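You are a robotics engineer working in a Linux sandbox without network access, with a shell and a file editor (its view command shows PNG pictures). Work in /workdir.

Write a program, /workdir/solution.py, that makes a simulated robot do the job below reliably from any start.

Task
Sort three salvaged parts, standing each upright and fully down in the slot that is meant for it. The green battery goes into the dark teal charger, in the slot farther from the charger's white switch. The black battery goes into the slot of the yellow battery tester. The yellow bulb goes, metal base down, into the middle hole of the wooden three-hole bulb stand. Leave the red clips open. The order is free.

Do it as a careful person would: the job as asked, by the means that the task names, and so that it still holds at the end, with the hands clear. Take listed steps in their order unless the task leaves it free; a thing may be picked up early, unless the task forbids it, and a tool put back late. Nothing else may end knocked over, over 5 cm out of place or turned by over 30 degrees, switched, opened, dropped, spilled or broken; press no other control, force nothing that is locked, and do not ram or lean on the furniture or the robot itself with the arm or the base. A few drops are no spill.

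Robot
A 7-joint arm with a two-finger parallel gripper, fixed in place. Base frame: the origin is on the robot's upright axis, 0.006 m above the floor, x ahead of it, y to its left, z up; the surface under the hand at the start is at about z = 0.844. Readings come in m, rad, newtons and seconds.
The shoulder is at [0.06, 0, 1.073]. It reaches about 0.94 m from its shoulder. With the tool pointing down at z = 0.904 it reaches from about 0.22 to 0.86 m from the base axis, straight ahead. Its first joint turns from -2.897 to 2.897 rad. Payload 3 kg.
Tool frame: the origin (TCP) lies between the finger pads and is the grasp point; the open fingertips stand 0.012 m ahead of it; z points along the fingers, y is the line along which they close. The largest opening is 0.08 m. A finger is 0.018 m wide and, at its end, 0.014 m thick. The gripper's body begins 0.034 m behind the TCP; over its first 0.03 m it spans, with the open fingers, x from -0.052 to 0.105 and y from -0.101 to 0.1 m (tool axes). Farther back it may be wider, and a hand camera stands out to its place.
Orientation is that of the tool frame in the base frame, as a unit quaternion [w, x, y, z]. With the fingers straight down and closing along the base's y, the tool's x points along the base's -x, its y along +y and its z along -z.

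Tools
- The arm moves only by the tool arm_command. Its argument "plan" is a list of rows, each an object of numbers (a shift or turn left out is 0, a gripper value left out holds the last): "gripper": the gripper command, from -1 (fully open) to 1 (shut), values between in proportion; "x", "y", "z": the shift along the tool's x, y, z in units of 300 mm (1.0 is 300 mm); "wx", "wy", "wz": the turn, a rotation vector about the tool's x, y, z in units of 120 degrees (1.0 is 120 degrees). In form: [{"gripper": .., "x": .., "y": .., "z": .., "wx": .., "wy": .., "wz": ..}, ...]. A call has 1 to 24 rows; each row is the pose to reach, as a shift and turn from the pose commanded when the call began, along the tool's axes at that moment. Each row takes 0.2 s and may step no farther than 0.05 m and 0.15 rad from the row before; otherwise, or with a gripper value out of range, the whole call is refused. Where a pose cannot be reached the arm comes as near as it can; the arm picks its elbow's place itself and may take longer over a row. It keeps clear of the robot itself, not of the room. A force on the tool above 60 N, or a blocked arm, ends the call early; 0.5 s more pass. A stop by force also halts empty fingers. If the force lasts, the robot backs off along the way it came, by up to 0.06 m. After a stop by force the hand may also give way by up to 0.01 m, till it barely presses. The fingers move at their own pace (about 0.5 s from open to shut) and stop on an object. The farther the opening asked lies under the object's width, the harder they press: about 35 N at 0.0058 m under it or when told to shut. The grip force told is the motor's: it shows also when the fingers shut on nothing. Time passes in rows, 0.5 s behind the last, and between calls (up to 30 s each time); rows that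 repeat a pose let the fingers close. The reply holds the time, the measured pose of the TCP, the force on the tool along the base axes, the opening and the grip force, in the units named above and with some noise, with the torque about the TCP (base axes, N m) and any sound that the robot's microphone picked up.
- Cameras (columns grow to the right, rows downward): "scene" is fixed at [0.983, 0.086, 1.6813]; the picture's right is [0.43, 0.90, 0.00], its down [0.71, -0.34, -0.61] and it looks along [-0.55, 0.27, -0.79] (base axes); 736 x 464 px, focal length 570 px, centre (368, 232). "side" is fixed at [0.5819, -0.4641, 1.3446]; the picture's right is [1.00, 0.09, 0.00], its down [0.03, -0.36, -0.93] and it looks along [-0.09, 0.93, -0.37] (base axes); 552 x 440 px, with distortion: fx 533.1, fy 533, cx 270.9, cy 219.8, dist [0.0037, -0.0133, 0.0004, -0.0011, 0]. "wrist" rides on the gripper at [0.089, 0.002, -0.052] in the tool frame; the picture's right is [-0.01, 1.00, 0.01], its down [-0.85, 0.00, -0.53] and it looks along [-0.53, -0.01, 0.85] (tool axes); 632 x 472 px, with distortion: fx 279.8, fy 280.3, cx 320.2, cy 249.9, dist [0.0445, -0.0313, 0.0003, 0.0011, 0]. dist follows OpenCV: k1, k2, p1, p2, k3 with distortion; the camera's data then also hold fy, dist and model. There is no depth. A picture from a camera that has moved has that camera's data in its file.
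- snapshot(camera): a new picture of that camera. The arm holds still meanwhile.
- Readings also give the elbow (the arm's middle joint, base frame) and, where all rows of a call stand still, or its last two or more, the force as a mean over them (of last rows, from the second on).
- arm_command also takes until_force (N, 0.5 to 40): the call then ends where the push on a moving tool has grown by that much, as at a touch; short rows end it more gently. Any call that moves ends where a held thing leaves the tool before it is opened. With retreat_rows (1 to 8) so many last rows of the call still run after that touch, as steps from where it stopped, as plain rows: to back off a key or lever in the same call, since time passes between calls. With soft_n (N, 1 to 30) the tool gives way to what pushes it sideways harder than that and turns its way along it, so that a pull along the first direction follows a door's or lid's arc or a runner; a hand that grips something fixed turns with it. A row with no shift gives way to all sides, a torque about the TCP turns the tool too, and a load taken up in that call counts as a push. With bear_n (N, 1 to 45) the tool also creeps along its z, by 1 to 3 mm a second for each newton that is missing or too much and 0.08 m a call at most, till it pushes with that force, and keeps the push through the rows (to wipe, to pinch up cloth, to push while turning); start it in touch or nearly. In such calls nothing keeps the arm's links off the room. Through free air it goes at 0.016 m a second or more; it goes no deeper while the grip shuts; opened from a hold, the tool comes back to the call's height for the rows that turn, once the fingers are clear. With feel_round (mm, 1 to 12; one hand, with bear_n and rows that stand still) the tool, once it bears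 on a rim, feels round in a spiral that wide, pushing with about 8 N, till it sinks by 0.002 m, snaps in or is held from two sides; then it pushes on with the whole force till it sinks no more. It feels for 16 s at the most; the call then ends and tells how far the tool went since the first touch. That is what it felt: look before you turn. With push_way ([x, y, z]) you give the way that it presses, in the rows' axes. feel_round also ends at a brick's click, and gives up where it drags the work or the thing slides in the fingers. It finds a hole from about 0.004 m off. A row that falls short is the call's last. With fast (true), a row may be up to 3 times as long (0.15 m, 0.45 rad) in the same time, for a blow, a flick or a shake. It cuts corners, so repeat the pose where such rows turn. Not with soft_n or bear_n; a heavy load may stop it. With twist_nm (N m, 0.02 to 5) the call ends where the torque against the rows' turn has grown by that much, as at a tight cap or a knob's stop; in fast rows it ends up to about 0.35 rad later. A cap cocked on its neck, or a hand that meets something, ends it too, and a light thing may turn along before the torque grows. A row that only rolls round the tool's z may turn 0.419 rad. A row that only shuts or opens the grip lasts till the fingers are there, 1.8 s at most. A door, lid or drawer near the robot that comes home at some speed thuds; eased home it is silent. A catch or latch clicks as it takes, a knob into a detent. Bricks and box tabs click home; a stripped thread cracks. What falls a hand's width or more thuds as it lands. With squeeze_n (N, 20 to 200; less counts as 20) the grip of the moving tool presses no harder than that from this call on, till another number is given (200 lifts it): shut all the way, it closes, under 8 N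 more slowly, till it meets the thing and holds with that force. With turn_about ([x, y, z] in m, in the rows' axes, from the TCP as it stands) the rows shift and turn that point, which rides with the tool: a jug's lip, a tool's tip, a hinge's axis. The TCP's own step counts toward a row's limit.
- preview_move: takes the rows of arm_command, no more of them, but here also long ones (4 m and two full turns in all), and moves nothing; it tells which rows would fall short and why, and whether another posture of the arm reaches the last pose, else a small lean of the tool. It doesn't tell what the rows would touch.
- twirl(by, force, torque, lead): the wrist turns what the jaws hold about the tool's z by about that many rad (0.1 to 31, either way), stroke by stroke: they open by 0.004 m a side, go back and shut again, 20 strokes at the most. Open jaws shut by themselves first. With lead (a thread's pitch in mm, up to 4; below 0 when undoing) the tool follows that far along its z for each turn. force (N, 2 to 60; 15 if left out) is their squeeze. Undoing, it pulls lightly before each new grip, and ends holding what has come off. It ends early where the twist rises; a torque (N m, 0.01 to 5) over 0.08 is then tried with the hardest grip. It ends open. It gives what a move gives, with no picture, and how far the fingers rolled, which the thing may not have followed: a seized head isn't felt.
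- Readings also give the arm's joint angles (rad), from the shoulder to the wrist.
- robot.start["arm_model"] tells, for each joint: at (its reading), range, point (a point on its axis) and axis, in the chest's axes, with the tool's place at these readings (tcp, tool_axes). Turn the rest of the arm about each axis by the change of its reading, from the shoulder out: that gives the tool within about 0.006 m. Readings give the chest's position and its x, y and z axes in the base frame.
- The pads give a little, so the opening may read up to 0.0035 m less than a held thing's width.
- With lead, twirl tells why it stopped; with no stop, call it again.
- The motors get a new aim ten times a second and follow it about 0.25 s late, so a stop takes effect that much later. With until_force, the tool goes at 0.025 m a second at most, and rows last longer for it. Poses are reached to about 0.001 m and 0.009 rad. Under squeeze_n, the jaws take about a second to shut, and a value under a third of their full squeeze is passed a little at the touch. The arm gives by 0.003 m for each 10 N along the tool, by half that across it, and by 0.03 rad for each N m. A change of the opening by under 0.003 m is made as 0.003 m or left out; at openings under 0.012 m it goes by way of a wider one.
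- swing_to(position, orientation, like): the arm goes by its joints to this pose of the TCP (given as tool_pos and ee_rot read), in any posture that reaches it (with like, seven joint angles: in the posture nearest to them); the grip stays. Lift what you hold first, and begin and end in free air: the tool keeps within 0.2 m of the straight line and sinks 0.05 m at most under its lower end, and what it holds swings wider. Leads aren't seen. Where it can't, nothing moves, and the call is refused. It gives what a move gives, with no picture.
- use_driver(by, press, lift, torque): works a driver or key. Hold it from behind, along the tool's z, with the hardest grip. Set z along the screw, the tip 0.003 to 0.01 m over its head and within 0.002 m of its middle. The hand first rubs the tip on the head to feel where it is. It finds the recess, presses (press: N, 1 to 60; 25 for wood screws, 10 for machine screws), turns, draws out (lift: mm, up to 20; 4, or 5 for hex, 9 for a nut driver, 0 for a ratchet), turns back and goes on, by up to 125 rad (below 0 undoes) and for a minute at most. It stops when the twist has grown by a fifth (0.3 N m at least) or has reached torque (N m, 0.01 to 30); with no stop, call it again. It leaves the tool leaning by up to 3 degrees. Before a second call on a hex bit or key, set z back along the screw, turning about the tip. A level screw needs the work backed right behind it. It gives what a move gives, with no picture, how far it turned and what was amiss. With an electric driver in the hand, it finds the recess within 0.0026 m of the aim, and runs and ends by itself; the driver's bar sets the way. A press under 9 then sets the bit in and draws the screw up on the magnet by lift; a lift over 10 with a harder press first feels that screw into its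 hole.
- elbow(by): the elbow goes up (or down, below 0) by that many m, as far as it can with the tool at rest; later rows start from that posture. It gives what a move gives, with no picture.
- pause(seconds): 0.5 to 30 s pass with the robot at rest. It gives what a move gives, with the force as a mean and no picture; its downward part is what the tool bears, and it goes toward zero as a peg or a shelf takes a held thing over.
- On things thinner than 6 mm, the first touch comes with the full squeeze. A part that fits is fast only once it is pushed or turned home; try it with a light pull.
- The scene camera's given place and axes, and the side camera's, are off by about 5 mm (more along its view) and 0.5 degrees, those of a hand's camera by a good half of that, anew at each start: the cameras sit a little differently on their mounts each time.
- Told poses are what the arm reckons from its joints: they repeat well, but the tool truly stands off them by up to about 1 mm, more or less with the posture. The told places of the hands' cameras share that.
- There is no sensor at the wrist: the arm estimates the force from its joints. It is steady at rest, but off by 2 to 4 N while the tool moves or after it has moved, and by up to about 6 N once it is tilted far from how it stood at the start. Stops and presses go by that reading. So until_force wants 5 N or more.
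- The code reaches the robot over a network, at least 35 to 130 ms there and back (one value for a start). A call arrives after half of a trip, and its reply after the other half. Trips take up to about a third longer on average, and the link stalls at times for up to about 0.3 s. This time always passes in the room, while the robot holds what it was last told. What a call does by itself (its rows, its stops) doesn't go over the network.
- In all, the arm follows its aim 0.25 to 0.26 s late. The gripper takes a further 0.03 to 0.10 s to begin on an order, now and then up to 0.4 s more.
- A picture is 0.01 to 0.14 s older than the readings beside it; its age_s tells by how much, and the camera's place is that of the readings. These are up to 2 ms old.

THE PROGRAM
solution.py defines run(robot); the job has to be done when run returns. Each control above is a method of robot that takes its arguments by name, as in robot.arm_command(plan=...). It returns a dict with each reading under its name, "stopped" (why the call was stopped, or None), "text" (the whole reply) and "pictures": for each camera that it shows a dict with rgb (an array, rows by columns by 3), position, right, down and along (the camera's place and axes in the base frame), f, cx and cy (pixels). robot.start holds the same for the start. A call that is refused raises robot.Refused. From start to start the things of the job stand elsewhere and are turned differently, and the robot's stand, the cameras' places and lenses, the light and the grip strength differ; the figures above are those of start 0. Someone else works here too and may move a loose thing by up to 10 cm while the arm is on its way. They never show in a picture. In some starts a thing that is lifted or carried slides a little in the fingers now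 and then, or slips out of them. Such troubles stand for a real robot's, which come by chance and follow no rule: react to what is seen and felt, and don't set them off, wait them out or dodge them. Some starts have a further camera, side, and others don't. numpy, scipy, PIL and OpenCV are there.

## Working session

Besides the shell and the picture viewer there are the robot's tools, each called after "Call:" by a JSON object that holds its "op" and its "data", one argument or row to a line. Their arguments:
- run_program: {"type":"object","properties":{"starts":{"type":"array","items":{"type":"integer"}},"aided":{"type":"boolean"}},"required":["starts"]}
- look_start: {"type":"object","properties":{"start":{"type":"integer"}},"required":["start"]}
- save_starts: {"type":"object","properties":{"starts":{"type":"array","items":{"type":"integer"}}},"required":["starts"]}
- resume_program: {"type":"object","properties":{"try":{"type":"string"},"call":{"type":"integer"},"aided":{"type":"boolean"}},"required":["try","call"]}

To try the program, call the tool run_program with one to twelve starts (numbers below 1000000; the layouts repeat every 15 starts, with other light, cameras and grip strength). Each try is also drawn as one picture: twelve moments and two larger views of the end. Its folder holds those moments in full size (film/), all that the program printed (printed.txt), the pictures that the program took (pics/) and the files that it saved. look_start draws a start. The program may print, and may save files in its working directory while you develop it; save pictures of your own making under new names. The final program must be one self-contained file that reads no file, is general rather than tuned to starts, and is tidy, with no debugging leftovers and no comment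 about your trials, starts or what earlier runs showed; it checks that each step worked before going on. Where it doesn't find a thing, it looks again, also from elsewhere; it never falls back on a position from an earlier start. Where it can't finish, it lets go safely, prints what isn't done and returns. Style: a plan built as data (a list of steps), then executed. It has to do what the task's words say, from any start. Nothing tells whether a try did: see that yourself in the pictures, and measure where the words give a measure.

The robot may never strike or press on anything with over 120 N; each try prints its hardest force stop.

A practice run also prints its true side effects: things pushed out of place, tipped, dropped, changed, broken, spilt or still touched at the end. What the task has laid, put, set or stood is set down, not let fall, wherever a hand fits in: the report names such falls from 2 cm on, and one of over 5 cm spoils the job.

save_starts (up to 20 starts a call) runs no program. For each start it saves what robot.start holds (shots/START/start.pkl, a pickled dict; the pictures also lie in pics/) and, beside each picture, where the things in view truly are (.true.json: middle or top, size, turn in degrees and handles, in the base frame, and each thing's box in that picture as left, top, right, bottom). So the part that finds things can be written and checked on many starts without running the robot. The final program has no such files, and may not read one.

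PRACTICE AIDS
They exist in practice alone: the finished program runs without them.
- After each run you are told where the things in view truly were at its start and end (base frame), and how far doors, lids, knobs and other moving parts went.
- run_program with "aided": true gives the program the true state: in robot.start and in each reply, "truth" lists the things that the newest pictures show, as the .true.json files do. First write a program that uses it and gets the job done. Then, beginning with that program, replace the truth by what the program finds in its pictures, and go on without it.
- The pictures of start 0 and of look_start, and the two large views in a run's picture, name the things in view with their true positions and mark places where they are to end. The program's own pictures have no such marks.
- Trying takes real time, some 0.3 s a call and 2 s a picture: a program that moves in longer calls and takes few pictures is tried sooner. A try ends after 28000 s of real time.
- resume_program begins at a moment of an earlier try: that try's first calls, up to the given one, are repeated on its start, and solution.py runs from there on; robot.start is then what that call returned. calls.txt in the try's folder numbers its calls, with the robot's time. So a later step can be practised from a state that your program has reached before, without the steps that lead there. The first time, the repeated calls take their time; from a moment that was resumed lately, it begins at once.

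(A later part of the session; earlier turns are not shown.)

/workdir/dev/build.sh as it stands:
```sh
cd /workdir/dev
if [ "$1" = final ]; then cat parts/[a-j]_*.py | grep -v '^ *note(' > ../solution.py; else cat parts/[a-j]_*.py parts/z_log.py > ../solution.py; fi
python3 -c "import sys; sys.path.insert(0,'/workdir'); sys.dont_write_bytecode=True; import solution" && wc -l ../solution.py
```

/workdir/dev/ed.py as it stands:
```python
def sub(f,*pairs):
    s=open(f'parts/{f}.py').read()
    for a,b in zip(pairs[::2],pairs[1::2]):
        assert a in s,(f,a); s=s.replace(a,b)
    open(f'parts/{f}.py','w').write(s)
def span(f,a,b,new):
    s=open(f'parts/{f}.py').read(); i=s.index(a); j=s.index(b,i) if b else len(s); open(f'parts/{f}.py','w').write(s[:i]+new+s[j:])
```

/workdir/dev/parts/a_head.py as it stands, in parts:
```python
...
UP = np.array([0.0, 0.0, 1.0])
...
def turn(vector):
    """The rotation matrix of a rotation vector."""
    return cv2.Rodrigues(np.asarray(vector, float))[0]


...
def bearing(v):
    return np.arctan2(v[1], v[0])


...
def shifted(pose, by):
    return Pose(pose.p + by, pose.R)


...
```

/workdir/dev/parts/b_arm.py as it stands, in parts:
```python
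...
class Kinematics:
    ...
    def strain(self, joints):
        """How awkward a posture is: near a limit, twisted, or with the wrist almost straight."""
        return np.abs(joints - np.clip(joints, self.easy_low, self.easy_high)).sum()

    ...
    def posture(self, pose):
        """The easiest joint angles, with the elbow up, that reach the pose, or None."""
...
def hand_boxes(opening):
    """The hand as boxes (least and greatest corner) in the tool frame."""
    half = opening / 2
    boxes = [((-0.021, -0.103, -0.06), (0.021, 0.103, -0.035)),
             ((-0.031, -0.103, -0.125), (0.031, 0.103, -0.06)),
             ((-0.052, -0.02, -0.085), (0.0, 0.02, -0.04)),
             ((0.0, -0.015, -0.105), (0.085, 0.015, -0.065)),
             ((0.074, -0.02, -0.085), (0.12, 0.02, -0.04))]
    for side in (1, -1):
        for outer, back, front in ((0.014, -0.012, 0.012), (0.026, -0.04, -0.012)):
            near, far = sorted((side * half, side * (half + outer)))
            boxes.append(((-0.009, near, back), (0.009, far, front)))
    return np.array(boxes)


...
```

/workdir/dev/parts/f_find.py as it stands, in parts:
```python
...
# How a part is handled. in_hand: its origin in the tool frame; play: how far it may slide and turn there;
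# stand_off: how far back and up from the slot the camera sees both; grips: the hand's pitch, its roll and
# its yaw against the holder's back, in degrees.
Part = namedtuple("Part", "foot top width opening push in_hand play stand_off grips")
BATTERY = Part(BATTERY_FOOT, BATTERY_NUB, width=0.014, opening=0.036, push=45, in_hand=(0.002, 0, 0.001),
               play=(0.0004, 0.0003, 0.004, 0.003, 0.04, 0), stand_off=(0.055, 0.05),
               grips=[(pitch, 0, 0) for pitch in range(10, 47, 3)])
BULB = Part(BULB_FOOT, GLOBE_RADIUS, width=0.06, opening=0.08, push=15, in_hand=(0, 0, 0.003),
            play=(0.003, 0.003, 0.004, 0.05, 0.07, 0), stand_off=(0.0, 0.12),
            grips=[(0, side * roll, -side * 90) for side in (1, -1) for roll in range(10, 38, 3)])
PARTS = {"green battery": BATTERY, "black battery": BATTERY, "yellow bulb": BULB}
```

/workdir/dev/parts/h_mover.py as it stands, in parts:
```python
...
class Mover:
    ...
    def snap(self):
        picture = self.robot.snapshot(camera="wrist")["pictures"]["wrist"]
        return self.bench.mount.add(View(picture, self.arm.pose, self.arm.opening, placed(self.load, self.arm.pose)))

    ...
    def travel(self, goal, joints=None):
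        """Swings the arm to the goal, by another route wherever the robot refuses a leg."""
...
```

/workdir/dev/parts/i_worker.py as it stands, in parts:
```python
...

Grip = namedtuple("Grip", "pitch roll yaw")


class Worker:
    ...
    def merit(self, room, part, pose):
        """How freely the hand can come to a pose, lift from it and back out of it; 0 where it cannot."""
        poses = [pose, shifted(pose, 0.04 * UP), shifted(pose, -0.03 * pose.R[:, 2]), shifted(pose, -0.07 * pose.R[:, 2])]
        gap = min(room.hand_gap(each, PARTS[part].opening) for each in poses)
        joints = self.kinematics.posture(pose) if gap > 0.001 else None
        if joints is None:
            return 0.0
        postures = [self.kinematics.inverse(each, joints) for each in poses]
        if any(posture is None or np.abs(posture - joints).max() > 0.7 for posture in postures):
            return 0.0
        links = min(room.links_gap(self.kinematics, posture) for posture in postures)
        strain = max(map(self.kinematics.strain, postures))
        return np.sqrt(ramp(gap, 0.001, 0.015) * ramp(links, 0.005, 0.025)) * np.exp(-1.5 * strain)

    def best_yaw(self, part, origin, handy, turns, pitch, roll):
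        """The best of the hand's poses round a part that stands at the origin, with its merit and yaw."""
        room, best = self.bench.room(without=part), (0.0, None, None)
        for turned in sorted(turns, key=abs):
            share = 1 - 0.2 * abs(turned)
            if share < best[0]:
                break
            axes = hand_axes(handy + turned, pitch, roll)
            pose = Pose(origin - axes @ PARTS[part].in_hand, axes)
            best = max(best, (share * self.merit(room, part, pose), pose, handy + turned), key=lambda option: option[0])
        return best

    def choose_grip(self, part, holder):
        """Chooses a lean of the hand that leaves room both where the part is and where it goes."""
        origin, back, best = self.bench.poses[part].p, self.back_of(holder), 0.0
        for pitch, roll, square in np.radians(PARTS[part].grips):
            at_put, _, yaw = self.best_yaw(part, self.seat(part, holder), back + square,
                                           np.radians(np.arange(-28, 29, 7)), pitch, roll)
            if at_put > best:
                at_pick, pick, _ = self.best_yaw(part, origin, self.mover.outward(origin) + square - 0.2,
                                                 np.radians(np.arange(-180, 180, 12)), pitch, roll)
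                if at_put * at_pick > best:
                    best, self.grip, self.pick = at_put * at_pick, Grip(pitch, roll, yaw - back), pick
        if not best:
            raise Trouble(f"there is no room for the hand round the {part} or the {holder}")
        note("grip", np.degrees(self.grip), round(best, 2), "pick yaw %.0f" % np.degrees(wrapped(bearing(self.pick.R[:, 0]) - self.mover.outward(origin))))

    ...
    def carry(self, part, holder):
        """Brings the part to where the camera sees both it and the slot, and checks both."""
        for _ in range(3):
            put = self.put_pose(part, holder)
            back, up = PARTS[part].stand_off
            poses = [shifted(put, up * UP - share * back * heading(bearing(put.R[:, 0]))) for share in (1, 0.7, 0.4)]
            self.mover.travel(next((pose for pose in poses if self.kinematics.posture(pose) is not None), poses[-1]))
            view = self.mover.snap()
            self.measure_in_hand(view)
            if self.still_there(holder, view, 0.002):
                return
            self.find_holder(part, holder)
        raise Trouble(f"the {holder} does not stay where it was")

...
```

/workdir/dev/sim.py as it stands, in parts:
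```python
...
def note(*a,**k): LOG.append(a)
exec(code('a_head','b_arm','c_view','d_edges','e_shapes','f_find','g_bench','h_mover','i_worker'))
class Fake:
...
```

View /workdir/dev/m1.png

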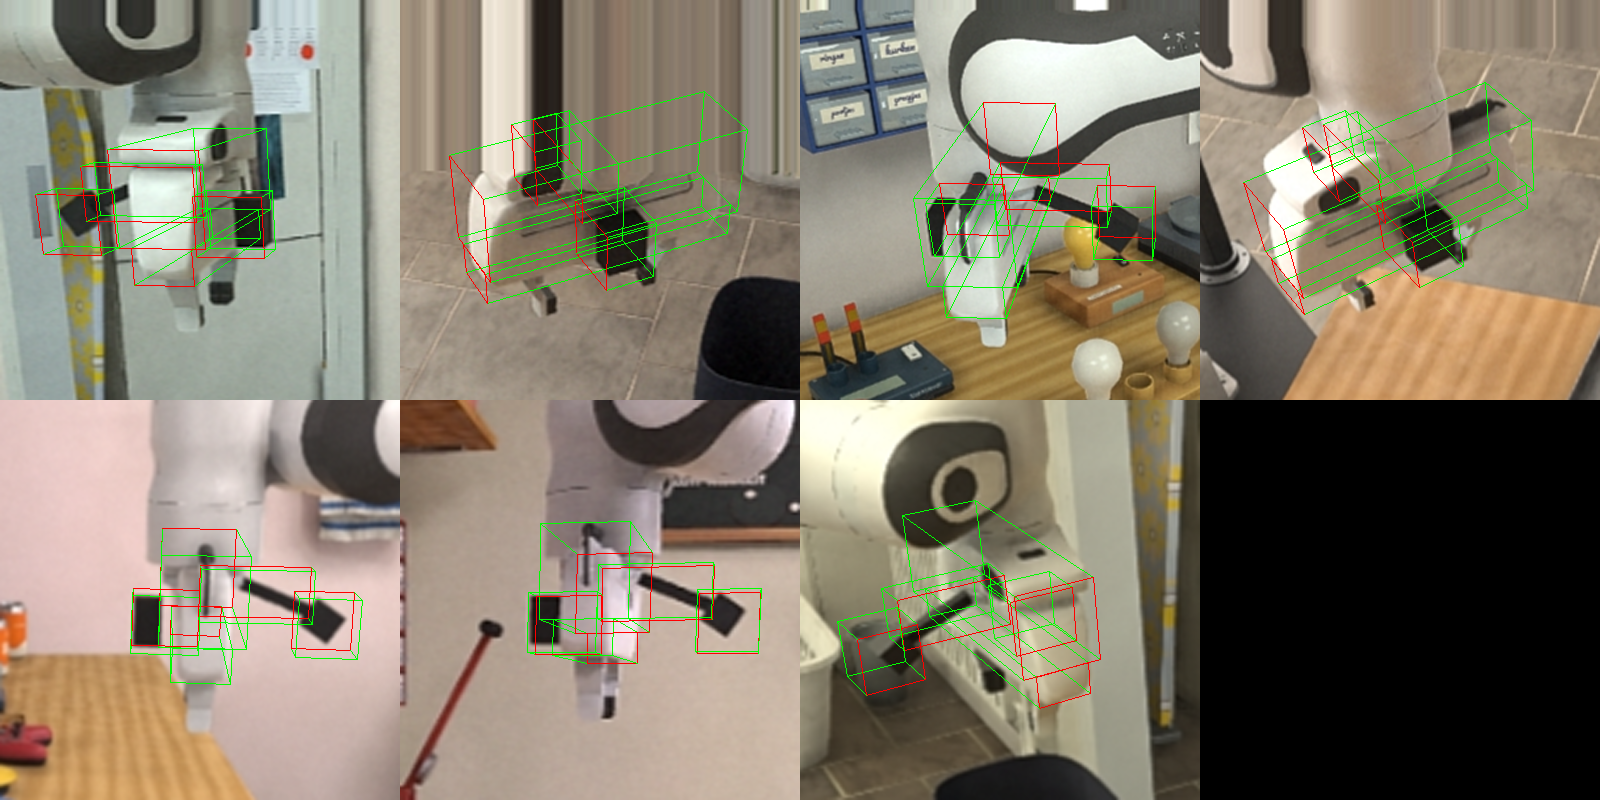

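```bash
cd /workdir/dev; python3 - <<'E'
from ed import *
sub('b_arm','((-0.031, -0.103, -0.125), (0.031, 0.103, -0.06))','((-0.031, -0.103, -0.112), (0.031, 0.103, -0.06))','(0.12, 0.02, -0.04)','(0.116, 0.02, -0.04)')
sub('f_find','stand_off=(0.055, 0.05),','\n               stand_offs=[(-0.055, 0, 0.05), (-0.03, 0.045, 0.05), (-0.03, -0.045, 0.05), (0, 0.06, 0.06), (0, -0.06, 0.06)],',
 'stand_off=(0.0, 0.12)','stand_offs=[(0, 0, 0.12)]','play stand_off grips','play stand_offs grips','# stand_off: how far back and up from the slot the camera sees both;','# stand_offs: shifts from the slot at which the camera sees both;')
sub('f_find','0.04, 0), \n','0.04, 0),\n')
span('i_worker','            back, up = PARTS','            view = self.mover.snap()','''            poses = [shifted(put, turn(UP * bearing(put.R[:, 0])) @ shift) for shift in PARTS[part].stand_offs]
            self.mover.travel(min(poses, key=lambda pose: round(self.kinematics.strain(self.kinematics.posture(pose)), 1)))
''')
sub('b_arm','        return np.abs(joints - np.clip(joints, self.easy_low','        return np.inf if joints is None else np.abs(joints - np.clip(joints, self.easy_low')
sub('i_worker','def best_yaw(self, part, origin, handy, turns, pitch, roll)','def best_yaw(self, part, origin, handy, pitch, roll)',
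'sorted(turns, key=abs)','sorted(np.radians(np.arange(-180, 180, 7.5)), key=abs)','1 - 0.2 * abs(turned)','1 - 0.1 * abs(turned)',
'''back + square,
                                           np.radians(np.arange(-28, 29, 7)), pitch''','back + square, pitch',''' - 0.2,
                                                 np.radians(np.arange(-180, 180, 12)), pitch''',' - 0.2, pitch','0.04 * UP','LIFT * UP',
'Grip = namedtuple("Grip", "pitch roll yaw")\n','Grip = namedtuple("Grip", "pitch roll yaw")\nLIFT = 0.033\n')
E
sed -i 's/,\.04\*UP/,.033*UP/' sim.py
export OMP_NUM_THREADS=1 OPENBLAS_NUM_THREADS=1; (python3 sim.py 0 1 2 3 4 5 6 7 > o1 2>&1 & python3 sim.py 8 9 10 11 12 13 14 > o2 2>&1; wait; cat o1 o2 | cut -d'|' -f1,3-); sh build.sh
```

```text
0 | [ 13   0 -15] gap 16 7 link 99 strain 0.00 0.00 | [  0 -31 -90] gap 46 13 link 62 strain 0.00 0.00 | swings 35 look 1.2 18s
1 | [16  0  0] gap 33 11 link 99 strain 0.16 0.00 | [  0 -31 -90] gap 46 13 link 61 strain 0.00 0.00 | swings 37 look 1.4 22s
2 | [13  0 -7] gap 15 8 link 99 strain 0.00 0.04 | [   0   34 -270] gap 46 13 link 25 strain 0.00 0.00 | swings 36 look 1.3 26s
3 | [19  0  0] gap 27 12 link 99 strain 0.13 0.11 | [  0 -34 -90] gap 45 13 link 64 strain 0.00 0.00 | swings 38 look 1.2 17s
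4 | [13  0 -7] gap 33 8 link 99 strain 0.15 0.08 | [  0 -31 -90] gap 46 13 link 62 strain 0.00 0.00 | swings 39 look 1.4 15s
5 | [25  0  7] gap 32 9 link 99 strain 0.00 0.00 | [  0 -25  97] gap 48 11 link 49 strain 0.03 0.00 | swings 41 look 1.4 14s
6 | [13  0  0] gap 33 9 link 99 strain 0.18 0.10 | [  0 -28  97] gap 47 11 link 56 strain 0.11 0.00 | swings 35 look 1.3 16s
7 | [10  0  0] gap 34 7 link 99 strain 0.19 0.14 | [  0 -31 -90] gap 46 13 link 61 strain 0.00 0.00 | swings 38 look 1.4 17s
8 | [13  0 -7] gap 34 8 link 99 strain 0.20 0.14 | [   0   34 -270] gap 46 13 link 26 strain 0.00 0.00 | swings 37 look 1.4 25s
9 | [25  0  7] gap 17 9 link 99 strain 0.00 0.00 | [  0 -28 -90] gap 46 13 link 51 strain 0.00 0.00 | swings 37 look 1.3 20s
10 | [25  0  0] gap 31 11 link 99 strain 0.01 0.00 | [  0 -31  98] gap 46 10 link 60 strain 0.00 0.00 | swings 38 look 1.2 18s
11 | [13  0 -7] gap 18 8 link 99 strain 0.19 0.10 | [  0 -28  97] gap 46 11 link 52 strain 0.00 0.00 | swings 36 look 1.5 17s
12 | [19  0  8] gap 32 9 link 99 strain 0.11 0.11 | [  0 -31  97] gap 46 10 link 61 strain 0.00 0.00 | swings 35 look 1.2 14s
13 | [ 13   0 -15] gap 34 7 link 99 strain 0.15 0.09 | [   0   37 -270] gap 46 13 link 30 strain 0.00 0.00 | swings 45 look 1.4 15s
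14 | [13  0  0] gap 33 9 link 99 strain 0.22 0.12 | [  0 -34 -90] gap 45 13 link 65 strain 0.00 0.00 | swings 38 look 1.3 15s
1421 ../solution.py
```

```bash
cd /workdir/dev && wc -l parts/* && cat build.sh && cat parts/a_head* parts/b_arm*
```

```text
  102 parts/a_head.py
  191 parts/b_arm.py
   48 parts/c_view.py
  197 parts/d_edges.py
   98 parts/e_shapes.py
  207 parts/f_find.py
   61 parts/g_bench.py
  130 parts/h_mover.py
  277 parts/i_worker.py
   49 parts/j_plan.py
   61 parts/z_log.py
 1421 total
cd /workdir/dev
if [ "$1" = final ]; then cat parts/[a-j]_*.py | grep -v '^ *note(' > ../solution.py; else cat parts/[a-j]_*.py parts/z_log.py > ../solution.py; fi
python3 -c "import sys; sys.path.insert(0,'/workdir'); sys.dont_write_bytecode=True; import solution" && wc -l ../solution.py
"""Stands two batteries and a bulb upright in the holders meant for them."""
import itertools
from collections import Counter, namedtuple
from functools import partial

import cv2
import numpy as np
from scipy import ndimage
from scipy.optimize import least_squares
from scipy.spatial.transform import Rotation

UP = np.array([0.0, 0.0, 1.0])
Pose = namedtuple("Pose", "p R")
NO_SPHERES = np.zeros((0, 4))


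class Trouble(Exception):
    """A step did not work out."""


class Refusal(Trouble):
    """The robot would not make a move."""


class PartLost(Trouble):
    """The part is no longer where it should be, so its handling has to begin anew."""


# ---------------------------------------------------------------- geometry

def unit(v):
    return v / np.linalg.norm(v, axis=-1, keepdims=True)


def ramp(value, nought, one):
    return np.clip((value - nought) / (one - nought), 0, 1)


def turn(vector):
    """The rotation matrix of a rotation vector."""
    return cv2.Rodrigues(np.asarray(vector, float))[0]


def turn_vector(matrix):
    return Rotation.from_matrix(matrix).as_rotvec()


def heading(angle):
    return np.array([np.cos(angle), np.sin(angle), 0.0])


def bearing(v):
    return np.arctan2(v[1], v[0])


def wrapped(angle):
    return (angle + np.pi) % (2 * np.pi) - np.pi


def apart(a, b):
    return np.linalg.norm(a - b, axis=-1)


def axes_along(axis):
    """The least turn that takes the z axis to the given one."""
    return Rotation.align_vectors([axis], [UP])[0].as_matrix()


def shifted(pose, by):
    return Pose(pose.p + by, pose.R)


def compose(outer, inner):
    return Pose(outer.p + outer.R @ inner.p, outer.R @ inner.R)


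def invert(pose):
    return Pose(-pose.R.T @ pose.p, pose.R.T)


def hand_axes(yaw, pitch=0.0, roll=0.0):
    """Fingers down with the camera toward yaw; pitch raises the camera, roll a finger."""
    x = heading(yaw)
    return np.column_stack([x, np.cross(-UP, x), -UP]) @ turn([0, pitch, 0]) @ turn([roll, 0, 0])


def beads(a, b, radius, gap):
    """Spheres (x, y, z, radius) strung from a to b."""
    count = int(np.ceil(np.linalg.norm(np.subtract(b, a)) / gap)) + 1
    return np.column_stack([np.linspace(a, b, count), np.full(count, radius)])


def slab(corner, side_a, side_b, radius, gap):
    """Spheres that cover a rectangle."""
    return np.vstack([beads(s[:3], s[:3] + side_b, radius, gap)
                      for s in beads(corner, np.add(corner, side_a), radius, gap)])


def placed(spheres, pose):
    return np.column_stack([spheres[:, :3] @ pose.R.T + pose.p, spheres[:, 3]])


# ---------------------------------------------------------------- the arm

class Kinematics:
    """Forward and inverse kinematics from the robot's own arm model."""

    LEAST_ELBOW_BEND = 0.68
    LIMIT_MARGIN = 0.08

    def __init__(self, start):
        model = start["arm_model"]
        chest = Pose(np.array(start["chest position"]), np.array(start["chest axes"]).T)
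        self.zero = np.array(model["at"])
        self.points = np.array(model["point"]) @ chest.R.T + chest.p
        self.axes = unit(np.array(model["axis"]) @ chest.R.T)
        self.tool = Pose(chest.R @ model["tcp"] + chest.p, chest.R @ np.array(model["tool_axes"]).T)
        self.shoulder = self.points[0]
        self.low, self.high = (np.array(model["range"]) + [self.LIMIT_MARGIN, -self.LIMIT_MARGIN]).T
        self.low[3] = self.LEAST_ELBOW_BEND
        self.easy_low = np.maximum(self.low + 0.2, [-np.inf, -np.inf, -0.5, -np.inf, -1.0, 0.3, -np.inf])
        self.easy_high = np.minimum(self.high - 0.2, [np.inf, np.inf, 0.5, np.inf, 1.0, np.inf, np.inf])

    def strain(self, joints):
        """How awkward a posture is: near a limit, twisted, or with the wrist almost straight."""
        return np.inf if joints is None else np.abs(joints - np.clip(joints, self.easy_low, self.easy_high)).sum()

    def forward(self, joints):
        """The tool's pose, and a point on and the direction of each joint's axis."""
        R, p = np.eye(3), np.zeros(3)
        points, axes = [], []
        for point, axis, angle in zip(self.points, self.axes, joints - self.zero):
            points.append(R @ point + p)
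            axes.append(R @ axis)
            R = R @ turn(axis * angle)
            p = points[-1] - R @ point
        return Pose(R @ self.tool.p + p, R @ self.tool.R), np.array(points), np.array(axes)

    def posture(self, pose):
        """The easiest joint angles, with the elbow up, that reach the pose, or None."""
        wrist = pose.p - 0.25 * pose.R[:, 2] - self.shoulder
        middle = (self.low[6] + self.high[6]) / 2
        found = []
        for swivel in (0.0, 0.6, -0.6):
            seed = np.array([bearing(wrist) - swivel, 0.3, swivel, 1.9, 0.0, 0.9, 0.0])
            x = self.forward(seed)[0].R.T @ pose.R[:, 0]
            seed[6] = middle + wrapped(bearing(x) - middle)
            joints = self.inverse(pose, seed)
            if joints is not None:
                found.append(joints)
                if self.strain(joints) < 0.1:
                    break
        return min(found, key=self.strain, default=None)

    def inverse(self, pose, seed):
        """Joint angles near the seed that reach the pose, or None."""
        joints = np.clip(seed, self.low, self.high)
        for _ in range(25):
            at, points, axes = self.forward(joints)
            miss = np.r_[pose.p - at.p, 0.3 * turn_vector(pose.R @ at.R.T)]
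            if np.linalg.norm(miss) < 2e-4:
                return joints
            jacobian = np.vstack([np.cross(axes, at.p - points).T, 0.3 * axes.T])
            ease = np.array([1, 1, 0.03, 1, 1, 1, 1.0])
            for _ in range(2):
                step = ease * (jacobian.T @ np.linalg.solve(jacobian * ease @ jacobian.T + 1e-4 * np.eye(6), miss))
                ease[(joints <= self.low) & (step < 0) | (joints >= self.high) & (step > 0)] = 0
            joints = np.clip(joints + step * min(1, 0.4 / np.abs(step).max()), self.low, self.high)
        return None


def hand_boxes(opening):
    """The hand as boxes (least and greatest corner) in the tool frame."""
    half = opening / 2
    boxes = [((-0.021, -0.103, -0.06), (0.021, 0.103, -0.035)),
             ((-0.031, -0.103, -0.112), (0.031, 0.103, -0.06)),
             ((-0.052, -0.02, -0.085), (0.0, 0.02, -0.04)),
             ((0.0, -0.015, -0.105), (0.085, 0.015, -0.065)),
             ((0.074, -0.02, -0.085), (0.116, 0.02, -0.04))]
    for side in (1, -1):
        for outer, back, front in ((0.014, -0.012, 0.012), (0.026, -0.04, -0.012)):
            near, far = sorted((side * half, side * (half + outer)))
            boxes.append(((-0.009, near, back), (0.009, far, front)))
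    return np.array(boxes)


class Room:
    """What the arm has to keep off: spheres, and the table top."""

    def __init__(self, spheres, table):
        self.spheres, self.table = spheres, table

    def hand_gap(self, pose, opening):
        boxes = hand_boxes(opening)
        middle, half = boxes.mean(axis=1), (boxes[:, 1] - boxes[:, 0]) / 2
        above = pose.p[2] + (middle @ pose.R[2] - half @ np.abs(pose.R[2])).min() - self.table
        near = self.spheres[apart(self.spheres[:, :3], pose.p) < 0.25]
        local = (near[:, :3] - pose.p) @ pose.R
        outside = np.maximum(np.abs(local[:, None] - middle) - half, 0)
        return (np.linalg.norm(outside, axis=2).min(axis=1) - near[:, 3]).min(initial=above)

    def spheres_gap(self, spheres):
        between = apart(spheres[:, None, :3], self.spheres[:, :3])
        above = (spheres[:, 2] - spheres[:, 3]).min(initial=np.inf) - self.table
        return (between - spheres[:, 3:] - self.spheres[:, 3]).min(initial=above)

    def links_gap(self, kinematics, joints):
        tool, points, axes = kinematics.forward(joints)
        wrist, back = points[5], -tool.R[:, 2]
        return self.spheres_gap(np.vstack([
            beads(tool.p + 0.15 * back, tool.p + 0.26 * back, 0.052, 0.03),
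            beads(wrist - 0.05 * axes[5], wrist + 0.05 * axes[5], 0.06, 0.05),
            beads(wrist, points[3], 0.065, 0.08),
            placed(np.array([[0.04, -0.04, -0.135, 0.035], [0.0, -0.06, -0.135, 0.035]]), tool)]))


class Arm:
    """Moves the robot and keeps its latest readings."""

    OPEN = 0.08

    def __init__(self, robot):
        self.robot = robot
        self.kinematics = Kinematics(robot.start)
        self.reply = robot.start
        self.aim = self.pose

    @property
    def pose(self):
        w, x, y, z = self.reply["ee_rot"]
        return Pose(np.array(self.reply["tool_pos"]), Rotation.from_quat([x, y, z, w]).as_matrix())

    @property
    def joints(self):
        return np.array(self.reply["joint angles"])

    @property
    def opening(self):
        return self.reply["gripper_width"]

    @property
    def force(self):
        return np.array(self.reply["wrist_force"])

    def call(self, control, aim, **arguments):
        """Runs one control; tells why it was stopped, if it was."""
        try:
            self.reply = getattr(self.robot, control)(**arguments)
        except self.robot.Refused as refusal:
            raise Refusal(f"the robot refused a move ({refusal})") from refusal
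        self.aim = self.pose if self.reply["stopped"] else aim
        return self.reply["stopped"]

    def line(self, goal, step=0.03, **options):
        """Goes straight to the goal, by the given length per row."""
        shift = self.aim.R.T @ (goal.p - self.aim.p)
        twist = turn_vector(self.aim.R.T @ goal.R)
        count = int(np.clip(np.ceil(max(np.linalg.norm(shift) / step, np.linalg.norm(twist) / 0.12)), 1, 24))
        whole = np.r_[shift / 0.3, twist / np.radians(120)]
        rows = [dict(zip(("x", "y", "z", "wx", "wy", "wz"), (whole * k / count).tolist()))
                for k in range(1, count + 1)]
        return self.call("arm_command", goal, plan=rows, **options)

    def feel(self, goal, force):
        """Shifts slowly to the goal; tells whether that much force stopped it on the way."""
        start = self.aim
        stopped = self.line(goal, step=0.004, until_force=force)
        if stopped:
            way = unit(goal.p - start.p)
            self.aim = Pose(start.p + way * (way @ (self.pose.p - start.p)), goal.R)
        return bool(stopped)

    def press_down(self, height, force):
        """Presses down, a little harder each time, till the tool is that low or pushes that hard."""
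        start, at_rest = self.aim, self.force[2]
        for _ in range(14):
            if self.pose.p[2] < height or abs(self.force[2] - at_rest) > force or self.line(shifted(self.aim, -0.004 * UP)):
                break
            note("press", (self.pose.p - start.p) * 1e3, self.force)
        self.line(shifted(start, (self.pose.p[2] - start.p[2]) * UP), step=0.015)

    def swing(self, goal, joints):
        x, y, z, w = Rotation.from_matrix(goal.R).as_quat().tolist()
        return self.call("swing_to", goal, position=goal.p.tolist(), orientation=[w, x, y, z], like=joints.tolist())

    def fingers(self, opening, **options):
        command = float(np.clip(1 - 2 * opening / self.OPEN, -1, 1))
        return self.call("arm_command", self.aim, plan=[{"gripper": command}] * 2, **options)

    def rest(self, seconds=0.5):
        return self.call("pause", self.aim, seconds=seconds)
```

```bash
cd /workdir/dev && cat parts/g_bench* parts/h_mover*
```

```text
# ---------------------------------------------------------------- what is known of the bench

class Bench:
    """The places of the things, as the pictures have shown them."""

    ENOUGH_SUPPORT = 0.45

    def __init__(self):
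        self.table = 0.85
        self.poses = {}
        self.wall = NO_SPHERES
        self.mount = Mount()

    def bodies(self, without=None):
        return np.vstack([NO_SPHERES] + [placed(THINGS[name].body, pose)
                                         for name, pose in self.poses.items() if name != without])

    def room(self, without=None, raised=0.0):
        return Room(np.vstack([self.bodies(without), self.wall]), self.table + raised)

    def screens(self, name):
        """The tall things that may hide the named one."""
        spheres = self.bodies(name if name in PARTS else None)
        return spheres[spheres[:, 2] > self.table + 0.03]

    def on_a_holder(self, pose):
        """Tells whether a part at this pose would reach into the charger or the tester."""
        tops = [placed(THINGS[name].body, self.poses[name]) for name in ("charger", "tester") if name in self.poses]
        return any(apart(top[:, :3], pose.p - 0.025 * pose.R[:, 2]).min() < 0.016 for top in tops)

    def candidates(self, name, views, centre, reach, **how):
        """Rough places of a thing, those first on which the views agree best."""
        spots = [THINGS[name].spot(view, self.table, centre, reach, **how) for view in views]
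        ranked = []
        for spot in itertools.chain(*spots):
            if name in PARTS and self.on_a_holder(spot.pose):
                continue
            votes = [max((other.score * np.exp(-(apart(other.pose.p, spot.pose.p) / 0.022) ** 2)
                          * (other.pose.R[:, 2] @ spot.pose.R[:, 2] > 0.9) for other in others), default=0)
                     for others in spots]
            ranked.append(Spot(sum(votes) - 0.8 * max(votes) + 0.1 * spot.score, spot.pose))
        best = []
        for spot in sorted(ranked, key=lambda spot: -spot.score):
            if spot.score > 0.1 and all(apart(spot.pose.p, other.pose.p) > 0.03 for other in best):
                best.append(spot)
        note("candidates", name, len(views), [(round(float(s.score), 2), s.pose.p) for s in best[:3]])
        return [spot.pose for spot in best[:3]]

    def measure(self, name, views, guess, reaches=(14, 5, 2, 0, 0)):
        """Fits a thing to the views; None where it is not there."""
        edges, slack = THINGS[name].edges, [0.006, 0.006, 0.006, 0, 0, 0.1]
        if name in PARTS:
            slack = [0.005, 0.005, 0.003, 0, 0, 0]
            if guess.p[2] + PARTS[name].foot > self.table + 0.009:
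                edges = partial(clear_of_collar, name)
        fit = Fit(edges, guess, slack, views, self.screens(name), weight=0.6)
        adjust([fit], reaches)
        note("measure", name, len(views), fit.pose.p, "moved", (fit.pose.p - guess.p) * 1e3, "support %.2f" % fit.support(), FIT=(name, fit))
        return fit if fit.support() > self.ENOUGH_SUPPORT else None


# ---------------------------------------------------------------- getting about and looking

class Mover:
    """Takes the hand about the bench, clear of everything, and points its camera."""

    OVER_CLUTTER = 0.05

    def __init__(self, robot, bench):
        self.robot, self.bench, self.arm = robot, bench, Arm(robot)
        self.kinematics = self.arm.kinematics
        self.load = NO_SPHERES
        self.first_view = bench.mount.add(View(robot.start["pictures"]["wrist"], self.arm.pose, self.arm.opening))
        self.camera = compose(invert(self.arm.pose), self.first_view.told)

    def outward(self, point):
        return bearing(point - self.kinematics.shoulder)

    def snap(self):
        picture = self.robot.snapshot(camera="wrist")["pictures"]["wrist"]
        return self.bench.mount.add(View(picture, self.arm.pose, self.arm.opening, placed(self.load, self.arm.pose)))

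    def snap_scene(self):
        return View(self.robot.snapshot(camera="scene")["pictures"]["scene"])

    def gap(self, room, joints):
        pose = self.kinematics.forward(joints)[0]
        return min(room.hand_gap(pose, self.arm.opening), room.links_gap(self.kinematics, joints),
                   room.spheres_gap(placed(self.load, pose)))

    def ways_out(self, joints):
        """Postures that lead, one after the other, from this one up into the free air near the robot."""
        pose = self.kinematics.forward(joints)[0]
        too_far = max(np.hypot(*(pose.p - self.kinematics.shoulder)[:2]) - 0.7, 0)
        too_low = max(self.bench.table + 0.22 - pose.p[2], 0)
        higher = self.kinematics.inverse(shifted(pose, too_low * UP - too_far * heading(self.outward(pose.p))), joints)
        folded = np.array([self.outward(pose.p), -0.1, 0.0, 2.05, 0.0, 1.15, joints[6]])
        return [way for way in (higher, folded) if way is not None]

    def route(self, goal, refused):
        """The shortest chain of postures to the goal that keeps clear and has no refused leg."""
        room, start = self.bench.room(raised=self.OVER_CLUTTER), self.arm.joints
        ends = [(self.kinematics.forward(joints)[0].p, self.gap(room, joints)) for joints in (start, goal)]

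        def clear(joints):
            at = self.kinematics.forward(joints)[0].p
            wanted = min([0.035] + [gap - 0.005 + 0.1 * apart(at, end) for end, gap in ends])
            return self.gap(room, joints) >= wanted

        def passable(a, b):
            between = np.linspace(a, b, 2 + int(np.abs(b - a).max() / 0.04))
            return not any(np.allclose([a, b], leg, atol=0.1) for leg in refused) and all(map(clear, between))

        vias = self.ways_out(start) + self.ways_out(goal)[::-1]
        chains = [[start, *chosen, goal] for count in range(len(vias) + 1) for chosen in itertools.combinations(vias, count)]
        chains.sort(key=lambda chain: np.linalg.norm(np.diff(chain, axis=0), axis=1).sum() + 0.2 * len(chain))
        for chain in chains:
            if all(map(passable, chain, chain[1:])):
                return chain
        raise Trouble("there is no free way for the arm")

    def travel(self, goal, joints=None):
        """Swings the arm to the goal, by another route wherever the robot refuses a leg."""
        joints = self.kinematics.posture(goal) if joints is None else joints
        if joints is None:
            raise Trouble("a place is out of the arm's reach")
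        refused = []
        while len(refused) < 6:
            chain = self.route(joints, refused)
            try:
                for leg in zip(chain, chain[1:]):
                    self.check(self.arm.swing(goal if leg[1] is joints else self.kinematics.forward(leg[1])[0], leg[1]))
                note("travel", len(chain) - 1, self.arm.joints.round(2), "off", np.abs(self.arm.joints - joints).max().round(2))
                return
            except Refusal:
                refused.append(leg)
        raise Trouble("the robot refuses every way")

    def line(self, goal, **options):
        self.check(self.arm.line(goal, **options))

    def check(self, stopped):
        if len(self.load) and self.arm.opening < self.load[:, 3].max():
            raise PartLost("it slipped out of the fingers")
        if stopped:
            raise Trouble(f"a move ended early ({stopped})")
        if apart(self.arm.pose.p, self.arm.aim.p) > 0.005:
            raise Trouble("the arm did not get to where it was sent")

    def viewpoints(self, name, target, side, slant, yaw):
        """Poses of the hand from which its camera sees the target, with how far each is from the one asked."""
        out, screens = self.outward(target), self.bench.screens(name) + [0, 0, 0, 0.008]
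        lowest = -0.15 if self.load[:, 3].max(initial=0) > 0.02 else 0.08
        leans = np.array(list(itertools.product(np.arange(-6, 6) * np.pi / 6, np.arange(-1, 5) * 0.2, (-0.3, 0, 0.3))))
        all_axes = [hand_axes(out + yaw + turned, pitch, roll) for turned, pitch, roll in leans]
        for farther, steeper, aside in itertools.product((0, 0.25, 0.6), (0, 0.35), (0, -0.35, 0.5, 1.0, 1.5)):
            ahead, angle = heading(out + side + np.copysign(1, side) * aside), slant * (1 - steeper)
            sight = np.sin(angle) * ahead - np.cos(angle) * UP
            eye = target - THINGS[name].distance * (1 + farther) * sight
            if behind_spheres(eye, (target - 0.03 * sight)[None], screens)[0]:
                continue
            for lean, axes in zip(leans, all_axes):
                x, y, z = sight @ axes @ self.camera.R
                if abs(x) < 0.55 * z and -0.42 * z < y < lowest * z:
                    cost = 2 * farther + 2 * steeper + 0.4 * abs(aside) + 0.6 * np.abs(lean).sum() + np.hypot(x, y + 0.2)
                    yield cost, Pose(eye - axes @ self.camera.p, axes)

    def look(self, name, pose, side, slant, yaw=-0.6):
        """Takes a picture of a thing; side and yaw are the sight's and the hand's angles against the way out."""
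        room = self.bench.room(raised=self.OVER_CLUTTER)
        options = self.viewpoints(name, pose.p + pose.R @ THINGS[name].middle, side, slant, yaw)
        least, best = np.inf, None
        for cost, hand in sorted(options, key=lambda option: option[0]):
            if cost > least - 0.2:
                break
            joints = self.kinematics.posture(hand) if room.hand_gap(hand, self.arm.opening) > 0.025 else None
            if joints is not None and cost + 4 * self.kinematics.strain(joints) < least and self.gap(room, joints) > 0.025:
                least, best = cost + 4 * self.kinematics.strain(joints), (hand, joints)
        if not best:
            raise Trouble(f"there is no place from which to see the {name}")
        note("look", name, side, round(least, 2))
        self.travel(*best)
        return self.snap()

    def overview(self, angle):
        """Takes a wide picture of the bench, looking outward from high over its near side."""
        place = self.kinematics.shoulder * [1, 1, 0] + 0.42 * heading(angle) + (self.bench.table + 0.3) * UP
        self.travel(Pose(place, hand_axes(angle + np.pi)))
        return self.snap()
```

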